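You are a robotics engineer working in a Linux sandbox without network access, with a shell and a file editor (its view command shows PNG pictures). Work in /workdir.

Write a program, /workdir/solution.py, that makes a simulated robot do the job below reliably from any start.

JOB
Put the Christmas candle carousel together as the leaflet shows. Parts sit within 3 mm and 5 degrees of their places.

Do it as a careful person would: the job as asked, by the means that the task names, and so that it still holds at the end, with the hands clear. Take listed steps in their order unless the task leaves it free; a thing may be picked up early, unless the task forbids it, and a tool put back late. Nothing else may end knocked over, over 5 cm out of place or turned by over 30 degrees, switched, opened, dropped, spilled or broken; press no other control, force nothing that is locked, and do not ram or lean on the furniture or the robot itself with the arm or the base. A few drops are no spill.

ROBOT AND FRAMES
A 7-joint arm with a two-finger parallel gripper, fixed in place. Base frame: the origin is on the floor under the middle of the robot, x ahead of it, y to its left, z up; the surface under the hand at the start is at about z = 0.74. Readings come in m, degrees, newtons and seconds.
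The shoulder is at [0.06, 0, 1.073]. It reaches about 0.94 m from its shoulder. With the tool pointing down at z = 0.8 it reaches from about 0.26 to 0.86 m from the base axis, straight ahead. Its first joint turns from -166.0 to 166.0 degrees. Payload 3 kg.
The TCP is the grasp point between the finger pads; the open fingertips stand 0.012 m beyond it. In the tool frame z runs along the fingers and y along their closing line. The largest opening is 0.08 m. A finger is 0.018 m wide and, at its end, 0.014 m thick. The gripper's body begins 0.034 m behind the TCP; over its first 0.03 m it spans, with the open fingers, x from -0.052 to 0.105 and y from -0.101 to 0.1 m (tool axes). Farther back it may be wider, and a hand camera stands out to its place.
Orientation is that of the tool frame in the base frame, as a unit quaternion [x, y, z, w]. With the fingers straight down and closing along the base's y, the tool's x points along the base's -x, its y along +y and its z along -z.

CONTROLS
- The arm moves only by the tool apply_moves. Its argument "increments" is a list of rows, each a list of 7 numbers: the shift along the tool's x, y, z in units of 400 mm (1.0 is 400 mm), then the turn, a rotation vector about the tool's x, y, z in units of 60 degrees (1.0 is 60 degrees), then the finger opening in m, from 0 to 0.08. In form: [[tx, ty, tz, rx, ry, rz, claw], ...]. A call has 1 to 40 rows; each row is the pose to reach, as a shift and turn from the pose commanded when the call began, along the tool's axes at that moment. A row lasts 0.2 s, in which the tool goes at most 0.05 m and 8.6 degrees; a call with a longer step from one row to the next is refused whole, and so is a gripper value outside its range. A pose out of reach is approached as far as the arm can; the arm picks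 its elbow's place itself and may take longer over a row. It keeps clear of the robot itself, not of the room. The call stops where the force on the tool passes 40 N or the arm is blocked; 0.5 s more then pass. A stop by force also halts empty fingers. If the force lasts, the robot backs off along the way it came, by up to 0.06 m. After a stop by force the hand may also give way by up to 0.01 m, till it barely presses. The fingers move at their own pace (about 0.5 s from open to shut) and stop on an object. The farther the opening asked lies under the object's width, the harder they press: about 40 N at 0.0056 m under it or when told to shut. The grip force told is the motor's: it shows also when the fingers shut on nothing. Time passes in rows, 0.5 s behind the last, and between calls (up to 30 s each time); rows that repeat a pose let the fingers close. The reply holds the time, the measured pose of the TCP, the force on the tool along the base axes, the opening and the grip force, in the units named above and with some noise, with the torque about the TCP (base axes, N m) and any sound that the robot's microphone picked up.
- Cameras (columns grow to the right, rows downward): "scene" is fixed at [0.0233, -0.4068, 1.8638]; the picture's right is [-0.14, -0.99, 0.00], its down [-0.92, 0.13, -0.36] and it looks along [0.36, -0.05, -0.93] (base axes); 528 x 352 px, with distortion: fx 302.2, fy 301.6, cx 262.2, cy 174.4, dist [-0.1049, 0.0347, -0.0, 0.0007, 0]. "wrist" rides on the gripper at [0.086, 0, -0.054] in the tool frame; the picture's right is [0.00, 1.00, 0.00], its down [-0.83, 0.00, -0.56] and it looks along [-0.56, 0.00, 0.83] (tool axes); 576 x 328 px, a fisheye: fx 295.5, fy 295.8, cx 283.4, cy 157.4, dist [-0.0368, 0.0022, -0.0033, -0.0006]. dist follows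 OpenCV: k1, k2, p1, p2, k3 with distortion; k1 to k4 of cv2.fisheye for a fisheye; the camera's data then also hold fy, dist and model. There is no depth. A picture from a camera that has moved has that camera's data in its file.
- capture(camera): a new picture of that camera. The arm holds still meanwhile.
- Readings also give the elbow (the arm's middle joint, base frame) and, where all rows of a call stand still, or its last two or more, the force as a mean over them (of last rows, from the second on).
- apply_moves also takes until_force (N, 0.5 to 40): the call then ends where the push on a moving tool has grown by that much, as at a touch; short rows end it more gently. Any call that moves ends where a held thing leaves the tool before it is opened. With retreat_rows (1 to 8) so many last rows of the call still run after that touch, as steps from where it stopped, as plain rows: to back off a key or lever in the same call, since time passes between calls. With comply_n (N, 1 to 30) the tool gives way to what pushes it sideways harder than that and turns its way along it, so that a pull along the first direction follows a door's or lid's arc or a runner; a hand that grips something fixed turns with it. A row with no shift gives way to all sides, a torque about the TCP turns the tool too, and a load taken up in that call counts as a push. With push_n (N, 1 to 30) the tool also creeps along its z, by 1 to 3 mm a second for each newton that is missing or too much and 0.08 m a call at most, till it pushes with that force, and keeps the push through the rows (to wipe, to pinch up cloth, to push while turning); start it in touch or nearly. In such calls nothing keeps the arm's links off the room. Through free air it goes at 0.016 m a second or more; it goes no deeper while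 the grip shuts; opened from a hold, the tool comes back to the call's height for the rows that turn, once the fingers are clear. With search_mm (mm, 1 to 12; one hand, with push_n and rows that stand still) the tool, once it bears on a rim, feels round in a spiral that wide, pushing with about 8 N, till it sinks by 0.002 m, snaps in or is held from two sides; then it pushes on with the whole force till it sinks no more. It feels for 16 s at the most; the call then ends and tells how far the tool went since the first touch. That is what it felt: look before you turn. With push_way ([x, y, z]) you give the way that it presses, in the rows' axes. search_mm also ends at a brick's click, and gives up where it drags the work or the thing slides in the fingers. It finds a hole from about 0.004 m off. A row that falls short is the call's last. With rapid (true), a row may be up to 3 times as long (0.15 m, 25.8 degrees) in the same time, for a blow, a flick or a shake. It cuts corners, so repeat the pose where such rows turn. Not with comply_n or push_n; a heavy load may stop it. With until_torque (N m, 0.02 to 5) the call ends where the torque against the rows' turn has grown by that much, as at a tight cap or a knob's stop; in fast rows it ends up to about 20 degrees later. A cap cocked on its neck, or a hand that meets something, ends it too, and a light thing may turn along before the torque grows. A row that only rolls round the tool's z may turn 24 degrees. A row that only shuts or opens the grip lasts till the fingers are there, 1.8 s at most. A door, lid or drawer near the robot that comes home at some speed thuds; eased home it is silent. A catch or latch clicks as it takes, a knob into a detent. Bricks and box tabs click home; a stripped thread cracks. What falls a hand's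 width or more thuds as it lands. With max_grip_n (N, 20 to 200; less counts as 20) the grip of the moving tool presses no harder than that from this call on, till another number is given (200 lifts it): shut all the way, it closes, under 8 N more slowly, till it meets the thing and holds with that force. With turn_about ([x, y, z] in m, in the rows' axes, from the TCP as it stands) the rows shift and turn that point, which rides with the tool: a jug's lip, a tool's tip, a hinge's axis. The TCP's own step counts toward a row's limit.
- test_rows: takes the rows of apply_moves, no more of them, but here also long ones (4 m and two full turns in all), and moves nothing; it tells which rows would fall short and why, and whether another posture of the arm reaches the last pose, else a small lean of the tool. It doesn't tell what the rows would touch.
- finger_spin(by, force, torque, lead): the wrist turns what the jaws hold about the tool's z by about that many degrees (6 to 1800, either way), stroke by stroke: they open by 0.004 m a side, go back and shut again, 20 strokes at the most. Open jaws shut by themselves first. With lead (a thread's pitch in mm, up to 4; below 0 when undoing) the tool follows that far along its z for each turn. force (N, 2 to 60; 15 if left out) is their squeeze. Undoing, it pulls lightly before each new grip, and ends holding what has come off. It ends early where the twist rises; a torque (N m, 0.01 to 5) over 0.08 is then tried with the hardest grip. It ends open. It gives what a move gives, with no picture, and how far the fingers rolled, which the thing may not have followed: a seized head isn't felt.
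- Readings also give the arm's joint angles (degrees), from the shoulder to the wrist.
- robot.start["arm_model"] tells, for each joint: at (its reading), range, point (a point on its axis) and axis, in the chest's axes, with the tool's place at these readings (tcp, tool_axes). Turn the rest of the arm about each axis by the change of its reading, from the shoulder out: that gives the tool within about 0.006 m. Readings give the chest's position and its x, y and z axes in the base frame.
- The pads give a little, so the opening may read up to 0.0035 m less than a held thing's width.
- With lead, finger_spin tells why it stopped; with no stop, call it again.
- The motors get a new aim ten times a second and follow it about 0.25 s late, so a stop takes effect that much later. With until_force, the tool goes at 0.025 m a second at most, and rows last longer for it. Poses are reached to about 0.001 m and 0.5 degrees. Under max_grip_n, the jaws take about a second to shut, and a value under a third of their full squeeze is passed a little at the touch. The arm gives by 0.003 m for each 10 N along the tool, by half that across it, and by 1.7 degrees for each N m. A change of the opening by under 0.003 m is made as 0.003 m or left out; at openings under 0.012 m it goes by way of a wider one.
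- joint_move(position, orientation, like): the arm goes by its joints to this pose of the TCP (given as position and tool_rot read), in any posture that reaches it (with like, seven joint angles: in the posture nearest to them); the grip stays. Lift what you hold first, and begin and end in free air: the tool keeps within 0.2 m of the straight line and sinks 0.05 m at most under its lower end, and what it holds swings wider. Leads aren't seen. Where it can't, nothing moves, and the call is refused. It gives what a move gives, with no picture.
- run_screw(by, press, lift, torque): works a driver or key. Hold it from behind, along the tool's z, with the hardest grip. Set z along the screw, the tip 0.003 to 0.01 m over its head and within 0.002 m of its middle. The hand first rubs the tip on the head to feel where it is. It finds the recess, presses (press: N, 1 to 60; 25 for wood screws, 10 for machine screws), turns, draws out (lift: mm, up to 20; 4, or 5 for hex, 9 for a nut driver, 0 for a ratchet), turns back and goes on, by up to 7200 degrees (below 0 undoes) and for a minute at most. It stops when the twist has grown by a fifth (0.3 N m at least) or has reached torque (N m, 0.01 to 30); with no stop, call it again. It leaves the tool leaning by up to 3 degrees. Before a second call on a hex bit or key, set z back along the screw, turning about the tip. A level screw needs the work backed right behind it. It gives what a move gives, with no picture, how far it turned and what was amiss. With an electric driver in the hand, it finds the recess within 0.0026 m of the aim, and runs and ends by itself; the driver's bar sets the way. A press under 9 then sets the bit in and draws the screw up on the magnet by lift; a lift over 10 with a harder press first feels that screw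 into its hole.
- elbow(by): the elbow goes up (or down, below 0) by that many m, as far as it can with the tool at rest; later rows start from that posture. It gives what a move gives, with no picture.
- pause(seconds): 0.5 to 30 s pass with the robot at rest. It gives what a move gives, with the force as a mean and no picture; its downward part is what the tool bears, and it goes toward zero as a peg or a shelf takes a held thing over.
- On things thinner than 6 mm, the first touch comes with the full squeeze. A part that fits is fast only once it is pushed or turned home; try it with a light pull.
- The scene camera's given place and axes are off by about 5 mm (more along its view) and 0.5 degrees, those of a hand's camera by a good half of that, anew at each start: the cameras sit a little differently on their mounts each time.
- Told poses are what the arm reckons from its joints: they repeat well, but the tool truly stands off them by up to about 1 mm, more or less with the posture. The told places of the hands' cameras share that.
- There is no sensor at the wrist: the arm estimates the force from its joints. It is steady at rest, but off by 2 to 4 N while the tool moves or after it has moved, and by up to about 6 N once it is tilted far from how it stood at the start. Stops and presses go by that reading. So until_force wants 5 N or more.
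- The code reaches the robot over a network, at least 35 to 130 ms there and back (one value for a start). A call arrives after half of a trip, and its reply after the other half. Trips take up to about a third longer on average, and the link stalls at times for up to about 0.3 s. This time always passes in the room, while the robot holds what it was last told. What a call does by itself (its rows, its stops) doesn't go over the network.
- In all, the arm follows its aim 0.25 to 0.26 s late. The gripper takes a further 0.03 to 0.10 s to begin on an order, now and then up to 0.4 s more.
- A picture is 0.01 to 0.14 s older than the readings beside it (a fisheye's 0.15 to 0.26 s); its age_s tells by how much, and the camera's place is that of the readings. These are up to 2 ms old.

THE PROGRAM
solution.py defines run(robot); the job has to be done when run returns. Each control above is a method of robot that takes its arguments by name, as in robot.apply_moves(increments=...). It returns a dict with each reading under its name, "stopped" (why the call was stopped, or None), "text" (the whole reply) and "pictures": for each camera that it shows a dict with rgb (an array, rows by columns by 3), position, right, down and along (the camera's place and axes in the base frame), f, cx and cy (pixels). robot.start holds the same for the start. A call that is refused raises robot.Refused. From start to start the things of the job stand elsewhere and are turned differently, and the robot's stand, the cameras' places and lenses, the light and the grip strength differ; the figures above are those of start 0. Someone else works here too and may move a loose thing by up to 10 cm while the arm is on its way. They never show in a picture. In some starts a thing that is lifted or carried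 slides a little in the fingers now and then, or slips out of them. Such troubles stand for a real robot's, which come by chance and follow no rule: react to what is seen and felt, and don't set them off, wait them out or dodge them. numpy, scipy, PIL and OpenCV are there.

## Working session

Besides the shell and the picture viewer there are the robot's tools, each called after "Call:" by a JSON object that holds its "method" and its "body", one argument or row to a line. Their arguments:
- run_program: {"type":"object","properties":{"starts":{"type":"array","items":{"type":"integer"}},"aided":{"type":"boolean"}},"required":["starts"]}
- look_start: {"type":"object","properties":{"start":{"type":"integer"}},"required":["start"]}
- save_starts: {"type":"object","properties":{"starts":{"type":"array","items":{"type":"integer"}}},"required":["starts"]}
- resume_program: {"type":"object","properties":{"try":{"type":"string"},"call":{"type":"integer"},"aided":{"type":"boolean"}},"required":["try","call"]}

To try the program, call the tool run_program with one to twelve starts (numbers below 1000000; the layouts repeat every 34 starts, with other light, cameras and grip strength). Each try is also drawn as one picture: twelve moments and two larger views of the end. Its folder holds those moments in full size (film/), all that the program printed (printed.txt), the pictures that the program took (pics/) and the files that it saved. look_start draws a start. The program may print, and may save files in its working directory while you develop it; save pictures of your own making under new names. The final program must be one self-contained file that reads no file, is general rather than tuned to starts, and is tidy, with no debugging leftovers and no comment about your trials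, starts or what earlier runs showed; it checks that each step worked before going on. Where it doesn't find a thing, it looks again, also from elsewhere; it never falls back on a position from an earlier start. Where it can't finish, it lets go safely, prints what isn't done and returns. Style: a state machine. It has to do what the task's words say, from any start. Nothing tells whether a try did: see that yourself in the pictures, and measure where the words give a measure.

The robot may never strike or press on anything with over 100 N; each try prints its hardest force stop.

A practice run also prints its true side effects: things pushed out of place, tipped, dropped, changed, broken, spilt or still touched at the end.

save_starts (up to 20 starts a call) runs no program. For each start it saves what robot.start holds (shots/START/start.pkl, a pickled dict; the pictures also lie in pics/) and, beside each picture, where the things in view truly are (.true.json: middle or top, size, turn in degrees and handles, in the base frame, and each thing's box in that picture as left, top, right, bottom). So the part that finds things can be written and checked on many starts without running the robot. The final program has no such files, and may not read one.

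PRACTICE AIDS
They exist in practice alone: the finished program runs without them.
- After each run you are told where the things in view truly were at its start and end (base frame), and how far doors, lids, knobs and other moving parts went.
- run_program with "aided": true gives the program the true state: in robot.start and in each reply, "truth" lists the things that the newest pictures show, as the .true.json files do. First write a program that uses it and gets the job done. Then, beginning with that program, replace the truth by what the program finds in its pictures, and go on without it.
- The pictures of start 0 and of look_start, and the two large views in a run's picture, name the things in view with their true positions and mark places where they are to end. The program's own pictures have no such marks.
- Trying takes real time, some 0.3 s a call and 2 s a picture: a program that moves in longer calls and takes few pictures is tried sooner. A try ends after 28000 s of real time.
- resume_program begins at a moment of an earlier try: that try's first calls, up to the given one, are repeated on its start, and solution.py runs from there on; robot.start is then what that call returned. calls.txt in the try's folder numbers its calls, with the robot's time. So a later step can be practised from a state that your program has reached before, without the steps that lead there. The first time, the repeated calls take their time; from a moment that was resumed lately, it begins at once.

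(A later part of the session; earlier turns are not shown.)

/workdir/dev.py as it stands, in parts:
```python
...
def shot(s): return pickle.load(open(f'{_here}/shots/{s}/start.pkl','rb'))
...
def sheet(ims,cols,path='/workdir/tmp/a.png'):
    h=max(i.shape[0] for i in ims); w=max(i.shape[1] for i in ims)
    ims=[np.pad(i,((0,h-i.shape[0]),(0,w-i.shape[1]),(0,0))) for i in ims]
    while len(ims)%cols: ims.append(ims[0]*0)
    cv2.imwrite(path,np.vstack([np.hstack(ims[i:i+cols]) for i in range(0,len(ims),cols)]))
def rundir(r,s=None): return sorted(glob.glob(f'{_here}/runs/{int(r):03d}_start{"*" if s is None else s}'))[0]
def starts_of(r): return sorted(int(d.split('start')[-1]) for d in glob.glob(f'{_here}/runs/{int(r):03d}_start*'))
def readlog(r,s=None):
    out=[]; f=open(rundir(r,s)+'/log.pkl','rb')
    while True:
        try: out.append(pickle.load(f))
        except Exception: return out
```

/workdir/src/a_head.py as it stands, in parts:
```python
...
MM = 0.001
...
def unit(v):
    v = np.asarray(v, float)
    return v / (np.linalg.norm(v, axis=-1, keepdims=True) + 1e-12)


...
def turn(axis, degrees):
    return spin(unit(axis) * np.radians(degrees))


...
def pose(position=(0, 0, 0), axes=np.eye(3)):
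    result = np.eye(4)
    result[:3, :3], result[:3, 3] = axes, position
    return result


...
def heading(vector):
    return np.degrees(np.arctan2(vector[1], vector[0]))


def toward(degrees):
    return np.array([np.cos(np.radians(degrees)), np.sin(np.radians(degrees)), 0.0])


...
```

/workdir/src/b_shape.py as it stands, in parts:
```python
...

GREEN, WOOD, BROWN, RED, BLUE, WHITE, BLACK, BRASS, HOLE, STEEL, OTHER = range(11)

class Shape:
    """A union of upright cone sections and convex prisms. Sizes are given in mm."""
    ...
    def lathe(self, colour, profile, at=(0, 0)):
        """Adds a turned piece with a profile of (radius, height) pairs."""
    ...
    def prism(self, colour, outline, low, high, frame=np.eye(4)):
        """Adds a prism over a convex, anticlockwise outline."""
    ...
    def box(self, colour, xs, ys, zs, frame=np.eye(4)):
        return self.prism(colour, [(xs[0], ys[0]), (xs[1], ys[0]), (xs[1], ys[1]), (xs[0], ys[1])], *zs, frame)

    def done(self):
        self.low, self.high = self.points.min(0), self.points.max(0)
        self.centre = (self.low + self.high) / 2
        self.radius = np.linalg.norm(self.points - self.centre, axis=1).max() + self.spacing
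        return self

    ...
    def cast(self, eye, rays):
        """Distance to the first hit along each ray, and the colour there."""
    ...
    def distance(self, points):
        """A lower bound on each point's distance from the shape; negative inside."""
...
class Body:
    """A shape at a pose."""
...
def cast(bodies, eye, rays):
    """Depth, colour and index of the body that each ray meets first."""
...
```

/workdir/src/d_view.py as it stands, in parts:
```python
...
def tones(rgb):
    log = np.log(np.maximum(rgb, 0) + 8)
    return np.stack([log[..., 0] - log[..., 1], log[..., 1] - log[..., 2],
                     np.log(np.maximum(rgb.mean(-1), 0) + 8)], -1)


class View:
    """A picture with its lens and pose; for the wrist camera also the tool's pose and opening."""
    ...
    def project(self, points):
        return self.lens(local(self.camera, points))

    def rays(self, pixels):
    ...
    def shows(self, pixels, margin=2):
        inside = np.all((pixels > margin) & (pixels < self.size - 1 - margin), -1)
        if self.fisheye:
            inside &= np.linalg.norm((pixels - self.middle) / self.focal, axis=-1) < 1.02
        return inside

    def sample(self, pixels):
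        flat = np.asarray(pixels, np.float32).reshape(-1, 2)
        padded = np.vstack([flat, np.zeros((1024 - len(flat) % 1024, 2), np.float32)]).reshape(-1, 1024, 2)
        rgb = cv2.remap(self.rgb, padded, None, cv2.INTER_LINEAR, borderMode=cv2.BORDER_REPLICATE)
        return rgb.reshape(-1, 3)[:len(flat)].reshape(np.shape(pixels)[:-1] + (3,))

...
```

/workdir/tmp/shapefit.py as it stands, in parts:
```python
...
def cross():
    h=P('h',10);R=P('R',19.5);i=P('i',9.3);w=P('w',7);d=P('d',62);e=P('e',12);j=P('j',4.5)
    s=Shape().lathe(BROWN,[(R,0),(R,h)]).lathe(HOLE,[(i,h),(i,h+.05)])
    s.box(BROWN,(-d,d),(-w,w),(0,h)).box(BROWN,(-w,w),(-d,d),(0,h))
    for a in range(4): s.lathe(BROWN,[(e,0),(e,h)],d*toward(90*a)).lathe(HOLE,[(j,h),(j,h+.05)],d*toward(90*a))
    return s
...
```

```bash
cd /workdir && cat > src/c_parts.py <<'E'
# ---------------------------------------------------------------- the kit and the hand

def ring(radius, count, first=0.0, height=0.0):
    """Frames spread round a circle, each with its x axis pointing outward; sizes in mm."""
    return [pose((radius * toward(a) + height * Z) * MM, turn(Z, a)) for a in first + np.arange(count) * 360 / count]


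def base_shape():
    shape = Shape().lathe(BROWN, [(95.4, 0), (101.7, 3.9), (101.7, 12.2), (100.7, 14), (97.8, 18)])
    shape.lathe(BRASS, [(11.9, 18), (11.9, 22)]).lathe(STEEL, [(3, 22), (3, 74.2)])
    for a in range(0, 360, 90):
        shape.lathe(WOOD, [(3.9, 18), (3.9, 32.6), (3.2, 33.6)], 62 * toward(a))
        shape.lathe(BRASS, [(13.8, 18), (13.8, 20.2), (10.45, 20.2), (10.45, 32.8)], 83 * toward(a + 45))
    return shape.done()


def turntable_shape():
    shape = Shape().lathe(WOOD, [(44.6, 0), (44.6, 6), (8, 6), (8, 133.7), (3.85, 133.7), (3.85, 148), (3, 149)])
    for a in range(0, 360, 120):
        shape.lathe(BROWN, [(2.8, 6), (2.8, 15.4)], 30 * toward(a))
    return shape.done()


def snowman_shape():
    shape = Shape().lathe(WHITE, [(12, 0), (12, 18), (9, 23), (6, 26), (6.8, 30), (8.7, 35), (7, 41.9)])
    return shape.lathe(BLACK, [(8.9, 41.9), (8.9, 44), (5.7, 44), (5.7, 53)]).done()


def singer_shape():
    shape = Shape().lathe(BLUE, [(11.8, 0), (11.8, 12.2), (6.9, 34), (4, 37)])
    shape.lathe(OTHER, [(4, 37), (6.5, 41), (7, 44), (6.5, 46.5)])
    return shape.lathe(BLUE, [(7.6, 46), (7.6, 48.5), (0.6, 59.5)]).done()


def post_shape():
    return Shape().lathe(WOOD, [(9.8, 0), (9.8, 19), (6.6, 23), (8.8, 31), (7, 42), (7, 86), (8.6, 94), (5.5, 100),
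                                (8.9, 101.2), (8.9, 105.2), (3.9, 105.2), (3.9, 118), (3.1, 119)]).done()


def candle_shape():
    return Shape().lathe(RED, [(6.8, 0), (6.8, 65.4), (2.6, 72)]).done()


def cross_shape():
    shape = Shape().lathe(BROWN, [(20, 0), (20, 9.9)]).lathe(HOLE, [(9.3, 9.9), (9.3, 9.95)])
    shape.box(BROWN, (-62, 62), (-6.5, 6.5), (0, 9.9)).box(BROWN, (-6.5, 6.5), (-62, 62), (0, 9.9))
    for a in range(0, 360, 90):
        shape.lathe(BROWN, [(12, 0), (12, 9.9)], 62 * toward(a)).lathe(HOLE, [(4.45, 9.9), (4.45, 9.95)], 62 * toward(a))
    return shape.done()


def hub_shape():
    shape = Shape().lathe(RED, [(26, 0), (26.9, 1), (26.9, 22), (26, 23)]).lathe(HOLE, [(4.1, 23), (4.1, 23.05)])
    for frame in ring(17.5, 6):
        shape.box(HOLE, (-5.1, 5.1), (-2.6, 2.6), (23, 23.05), frame)
    return shape.done()


BLADE = pose((0, 0, 6.6 * MM), turn(X, 25))


def vane_shape():
    shape = Shape().box(WOOD, (-4.8, 4.8), (-2.35, 2.35), (-16.1, 13.4)).box(WOOD, (4.8, 11.8), (-2.35, 2.35), (0, 13.4))
    block = [(-5, 0.2), (5, 0.2), (5.8, 1), (5.8, 12.6), (5, 13.4), (-5, 13.4), (-5.8, 12.6), (-5.8, 1)]
    shape.prism(WOOD, block, 11.8, 35.1, pose(axes=np.array([Y, Z, X]).T))
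    half = [(35.1, 8.2), (82.3, 21.1), (87.1, 20.4), (97.9, 13.1), (99.8, 9)]
    return shape.prism(WOOD, [(x, -y) for x, y in half] + half[::-1], -1.15, 1.15, BLADE).done()


def vane_rack_shape():
    shape = Shape(2.5).box(BROWN, (-19.7, 29.8), (-159.7, 159.7), (0, 22.8)).box(BROWN, (-19, 39.9), (-159.7, 159.7), (0, 7.5))
    for y in np.arange(-135, 136, 54):
        shape.box(HOLE, (-5.4, 5.4), (y - 2.9, y + 2.9), (22.8, 22.85))
    return shape.done()


def post_rack_shape():
    return Shape(2.5).box(BROWN, (-99.5, 99.5), (-77, 22), (0, 6)).box(BROWN, (-99.5, 99.5), (-77, -33), (0, 18)).done()


def fingers_shape(opening, margin):
    """What the wrist camera sees of the hand."""
    shape = Shape(20).box(HAND, (-22, 19 + margin), (-105, 105), (-80, -34 + margin))
    inner, outer = opening / MM / 2 - margin, opening / MM / 2 + margin
    for side in (1, -1):
        outline = [(inner, 10 + margin), (inner, -11 - margin), (inner + 12, -34), (outer + 29, -34), (outer + 26, -26), (outer + 14, 10 + margin)]
        shape.prism(HAND, outline, -9.5 - margin, 9.5 + margin, pose(axes=np.array([side * Y, Z, side * X]).T))
    return shape.done()


SHAPES = {"base": base_shape(), "vane rack": vane_rack_shape(), "post rack": post_rack_shape(), "turntable": turntable_shape(),
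          "hub": hub_shape(), "cross": cross_shape(), "post": post_shape(), "candle": candle_shape(),
          "singer": singer_shape(), "snowman": snowman_shape(), "vane": vane_shape()}


E
sed -i 's/^GREEN, WOOD, BROWN, RED, BLUE, WHITE, BLACK, BRASS, HOLE, STEEL, OTHER = range(11)/GREEN, WOOD, BROWN, RED, BLUE, WHITE, BLACK, BRASS, HOLE, STEEL, OTHER, HAND = range(12)/' src/b_shape.py
cat >> dev.py <<'E'
NOMINAL = pose((0.0862,0,-0.0546), turn(Y,-34.22) @ turn(Z,90))
def runviews(r,s=None,mount=NOMINAL):
    d=rundir(r,s); files=sorted(glob.glob(d+'/pics/*_wrist.png'),key=lambda f:int(os.path.basename(f).split('_')[0])); out=[]; last=None
    for it in readlog(r,s):
        rep=it[2]
        if isinstance(rep,dict) and 'position' in rep: last=rep
        if isinstance(rep,dict) and rep.get('pictures',{}).get('wrist') is not None:
            p=dict(rep['pictures']['wrist']); p['rgb']=cv2.imread(files[len(out)])[:,:,::-1]
            T=pose(last['position'],Rotation.from_quat(last['tool_rot']).as_matrix())
            v=View(p,T@mount,T,last['width']); v.call=it[3] if len(it)>3 else 0; out.append(v)
    return out
E
cat > tmp/t1.py <<'E'
import sys; sys.path.insert(0,'/workdir')
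from dev import *
from scipy.spatial import ConvexHull
# stable rests
for n in ('vane','turntable','post','candle','singer','snowman'):
    s=SHAPES[n]; g=np.random.rand(200000,3)*(s.high-s.low)+s.low; com=g[s.distance(g)<0].mean(0); print(n,com*1000)
    H=ConvexHull(s.points); res={}
    ups=unit(np.random.randn(1500,3)); P=s.points[H.vertices]-com
    for it in range(600):
        k=(ups@P.T).argmin(1); p=P[k]; ups=unit(ups+0.02*(0.992**it)*unit(p-ups*(p*ups).sum(1,keepdims=True)))
    for u in ups:
        key=(int(round(np.degrees(-np.arcsin(u[0]))/2)*2),int(round(np.degrees(np.arctan2(u[1],u[2]))/4)*4) if n=='vane' else 0); res[key]=res.get(key,0)+1
    print(sorted(res.items(),key=lambda x:-x[1])[:9])
vs=runviews(11,0); ims=[]
for v in (vs[1],vs[9],vs[10],vs[12]):
    g=np.stack(np.meshgrid(np.arange(576.),np.arange(328.)),-1).reshape(-1,2)
    m=(cast([Body('h',fingers_shape(v.opening,0),v.tool)],v.eye,v.rays(g))[2]>=0).reshape(328,576).astype('u1')
    im=cv2.resize(v.rgb[:,:,::-1].astype('u1'),None,fx=2,fy=2); c,_=cv2.findContours(cv2.resize(m,None,fx=2,fy=2),cv2.RETR_LIST,1); cv2.drawContours(im,c,-1,(0,255,255),1); ims.append(im[400:])
sheet(ims,1)
E
python3 tmp/t1.py
```

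```text
vane [41.5966 -0.0031  5.5487]
[((-10, -88), 158), ((6, 156), 118), ((0, 172), 97), ((-12, 88), 72), ((12, -24), 70), ((-12, 92), 70), ((4, 164), 39), ((12, -28), 30), ((12, -16), 27)]
turntable [-0.0462 -0.0243 31.259 ]
[((0, 0), 335), ((74, 0), 45), ((72, 0), 35), ((-74, 0), 32), ((-12, 0), 32), ((-60, 0), 27), ((-72, 0), 27), ((44, 0), 27), ((62, 0), 26)]
post [ 0.0189 -0.0015 49.3547]
[((40, 0), 38), ((82, 0), 38), ((-2, 0), 37), ((68, 0), 36), ((-72, 0), 36), ((54, 0), 34), ((26, 0), 33), ((6, 0), 33), ((-86, 0), 32)]
candle [ 0.0057 -0.009  34.3182]
[((60, 0), 56), ((-40, 0), 53), ((0, 0), 52), ((40, 0), 52), ((-50, 0), 48), ((-10, 0), 47), ((10, 0), 46), ((-80, 0), 46), ((-70, 0), 46)]
singer [ 0.0021  0.0215 19.7431]
[((0, 0), 115), ((-32, 0), 50), ((54, 0), 48), ((-72, 0), 46), ((-8, 0), 45), ((-44, 0), 44), ((8, 0), 42), ((44, 0), 42), ((-14, 0), 41)]
snowman [-0.0145  0.0109 19.381 ]
[((0, 0), 123), ((76, 0), 60), ((66, 0), 56), ((26, 0), 55), ((-46, 0), 54), ((50, 0), 51), ((-42, 0), 51), ((-64, 0), 50), ((4, 0), 50)]
```

View /workdir/tmp/a.png

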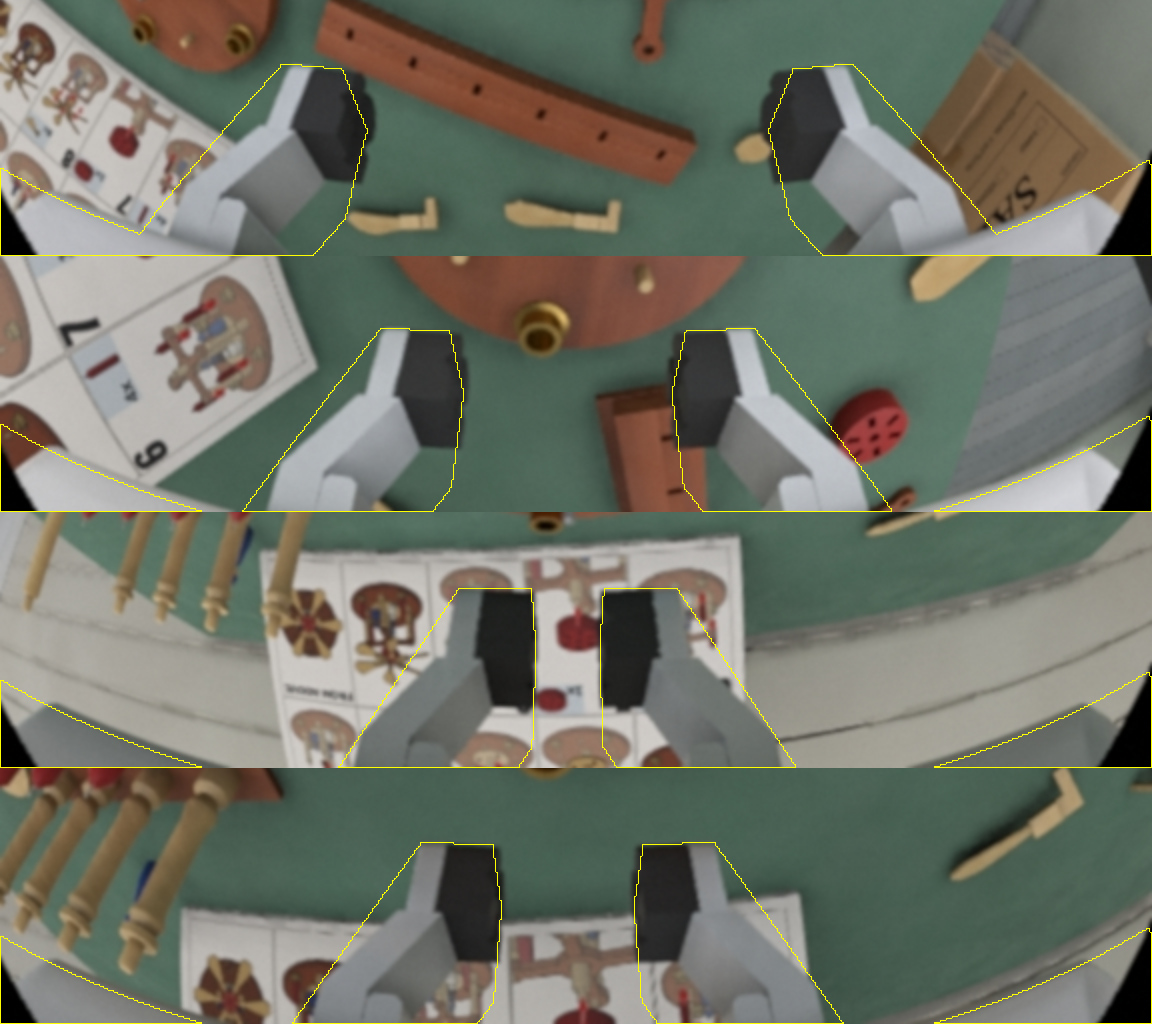

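```bash
cd /workdir && cat > tmp/t2.py <<'E'
import sys; sys.path.insert(0,'/workdir')
from dev import *
ims=[]
for s in starts_of(11):
    vs=runviews(11,s)[1:9]; az=heading(vs[1].eye-[.06,0,0])
    u,w=np.meshgrid(np.arange(.9,-.9,-.002),np.arange(1.15,.2,-.002)); P=(u[...,None]*toward(az+90)+w[...,None]*toward(az)+[.06,0,.74])
    acc=0;n=0
    for v in vs:
        px=v.project(P); ok=v.shows(px)&((px[...,1]<222)|(np.abs(px[...,0]-285)<80)); wt=ok/np.linalg.norm(P-v.eye,axis=-1)**4
        acc=acc+v.sample(px)*wt[...,None]; n=n+wt
    ims.append((acc/(n[...,None]+1e-9))[:,:,::-1].astype('u1'))
sheet(ims,2)
E
python3 tmp/t2.py
```

```text
(no output)
```

View /workdir/tmp/a.png

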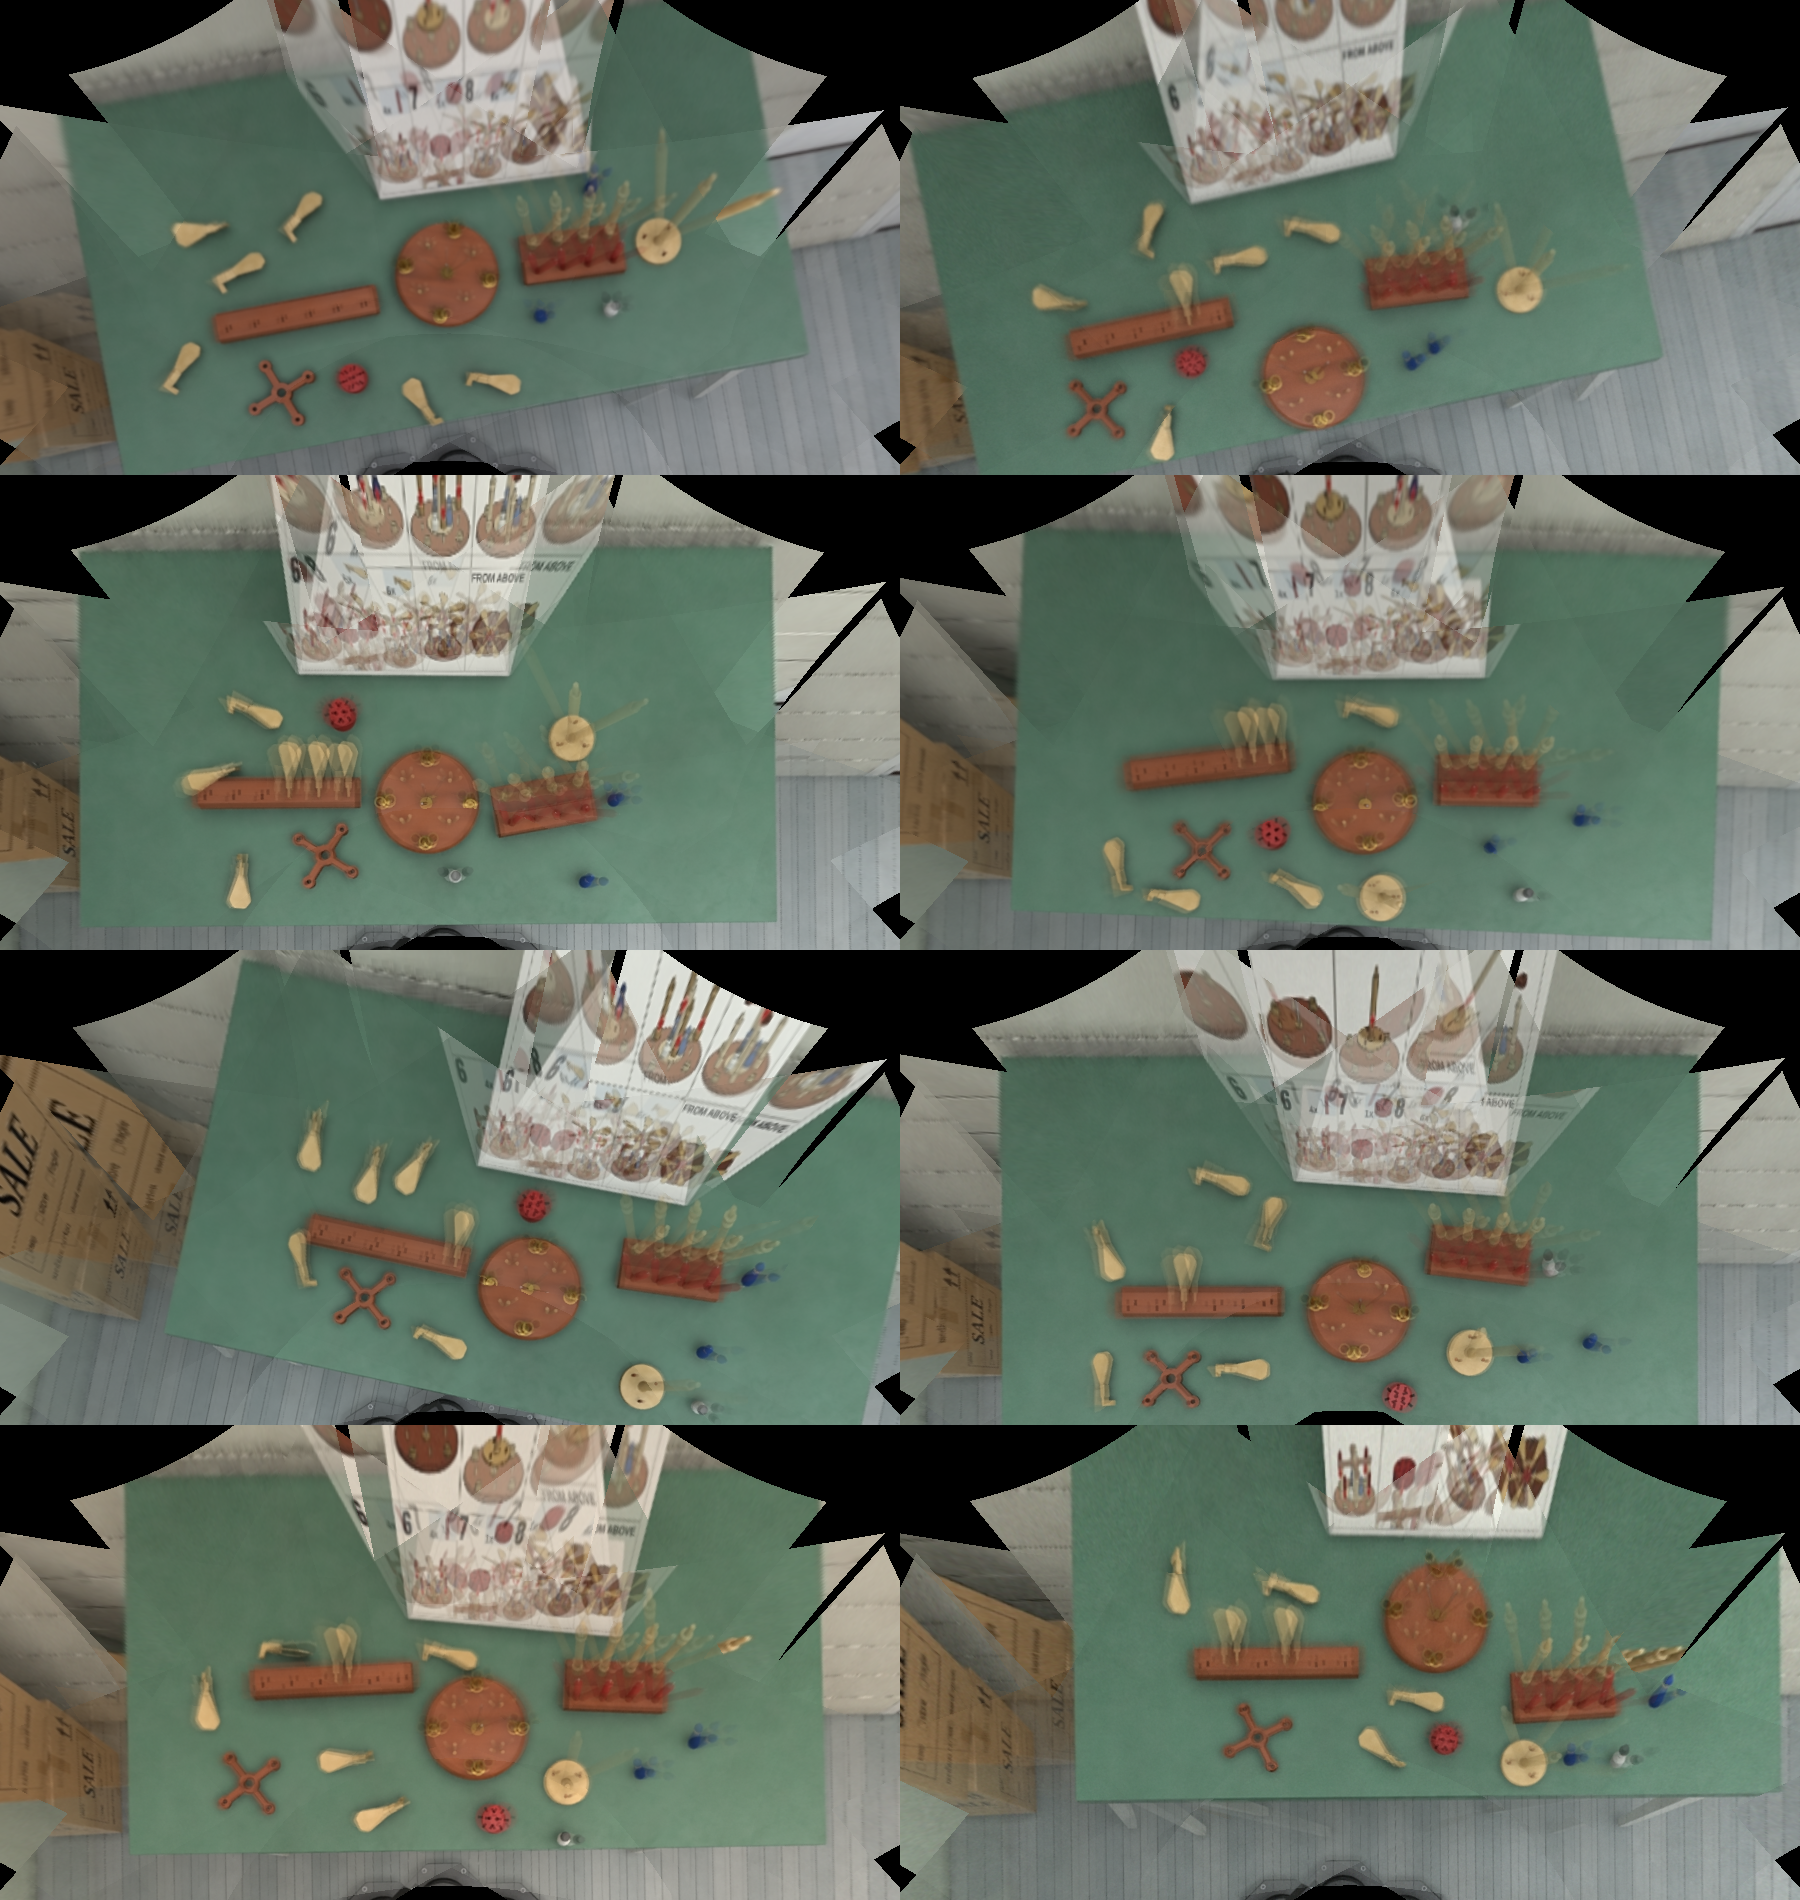

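```bash
cd /workdir && cat > tmp/t3.py <<'E'
import sys; sys.path.insert(0,'/workdir')
from dev import *
# leaflet lean: photo consistency
ims=[]
for s,(a,b) in {2:((299,673-475),(510,675-475)),3:((1275-900,678-475),(1486-900,677-475)),0:((380,198),(590,170)),25:((1330-900,1535-1425),(1543-900,1537-1425))}.items():
    vs=runviews(11,s)[1:]; az=heading(vs[1].eye-[.06,0,0]); sc=View(shot(s)['pictures']['scene'])
    A,B=[(.9-.002*p[0])*toward(az+90)+(1.15-.002*p[1])*toward(az)+[.06,0,.74] for p in (a,b)]
    ey=unit(A-B); ex=np.cross(ey,Z); O=(A+B)/2; best=[]
    for lean in range(35,75,1):
      for off in (0,.003,.006):
        u,w=np.meshgrid(np.arange(-.2,.2,.004),np.arange(.01,.2,.004)); P=O+off*Z+u[...,None]*ey+w[...,None]*(ex*np.cos(np.radians(lean))+Z*np.sin(np.radians(lean)))
        S=[]
        for v in vs:
            px=v.project(P); ok=v.shows(px)&(px[...,1]<222); S.append(np.where(ok,tones(v.sample(px))[...,0],np.nan))
        S=np.array(S); ok=np.isfinite(S).sum(0)>1; best.append((np.nanvar(S[:,ok],0).mean(),lean,off))
    print(s,np.linalg.norm(A-B),min(best)); _,lean,off=min(best)
    u,w=np.meshgrid(np.arange(.25,-.25,-.001),np.arange(.4,-.02,-.001)); P=O+off*Z+u[...,None]*ey+w[...,None]*(ex*np.cos(np.radians(lean))+Z*np.sin(np.radians(lean)))
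    ims.append(sc.sample(sc.project(P))[:,:,::-1].astype('u1'))
sheet(ims,4)
E
python3 tmp/t3.py
```

```text
2 0.422018956920184 (np.float32(0.0013616788), 63, 0.006)
3 0.4220047393098803 (np.float32(0.0041485215), 67, 0.006)
0 0.4237168866118035 (np.float32(0.00393784), 60, 0)
25 0.42601877892881684 (np.float32(0.006018336), 72, 0)
```

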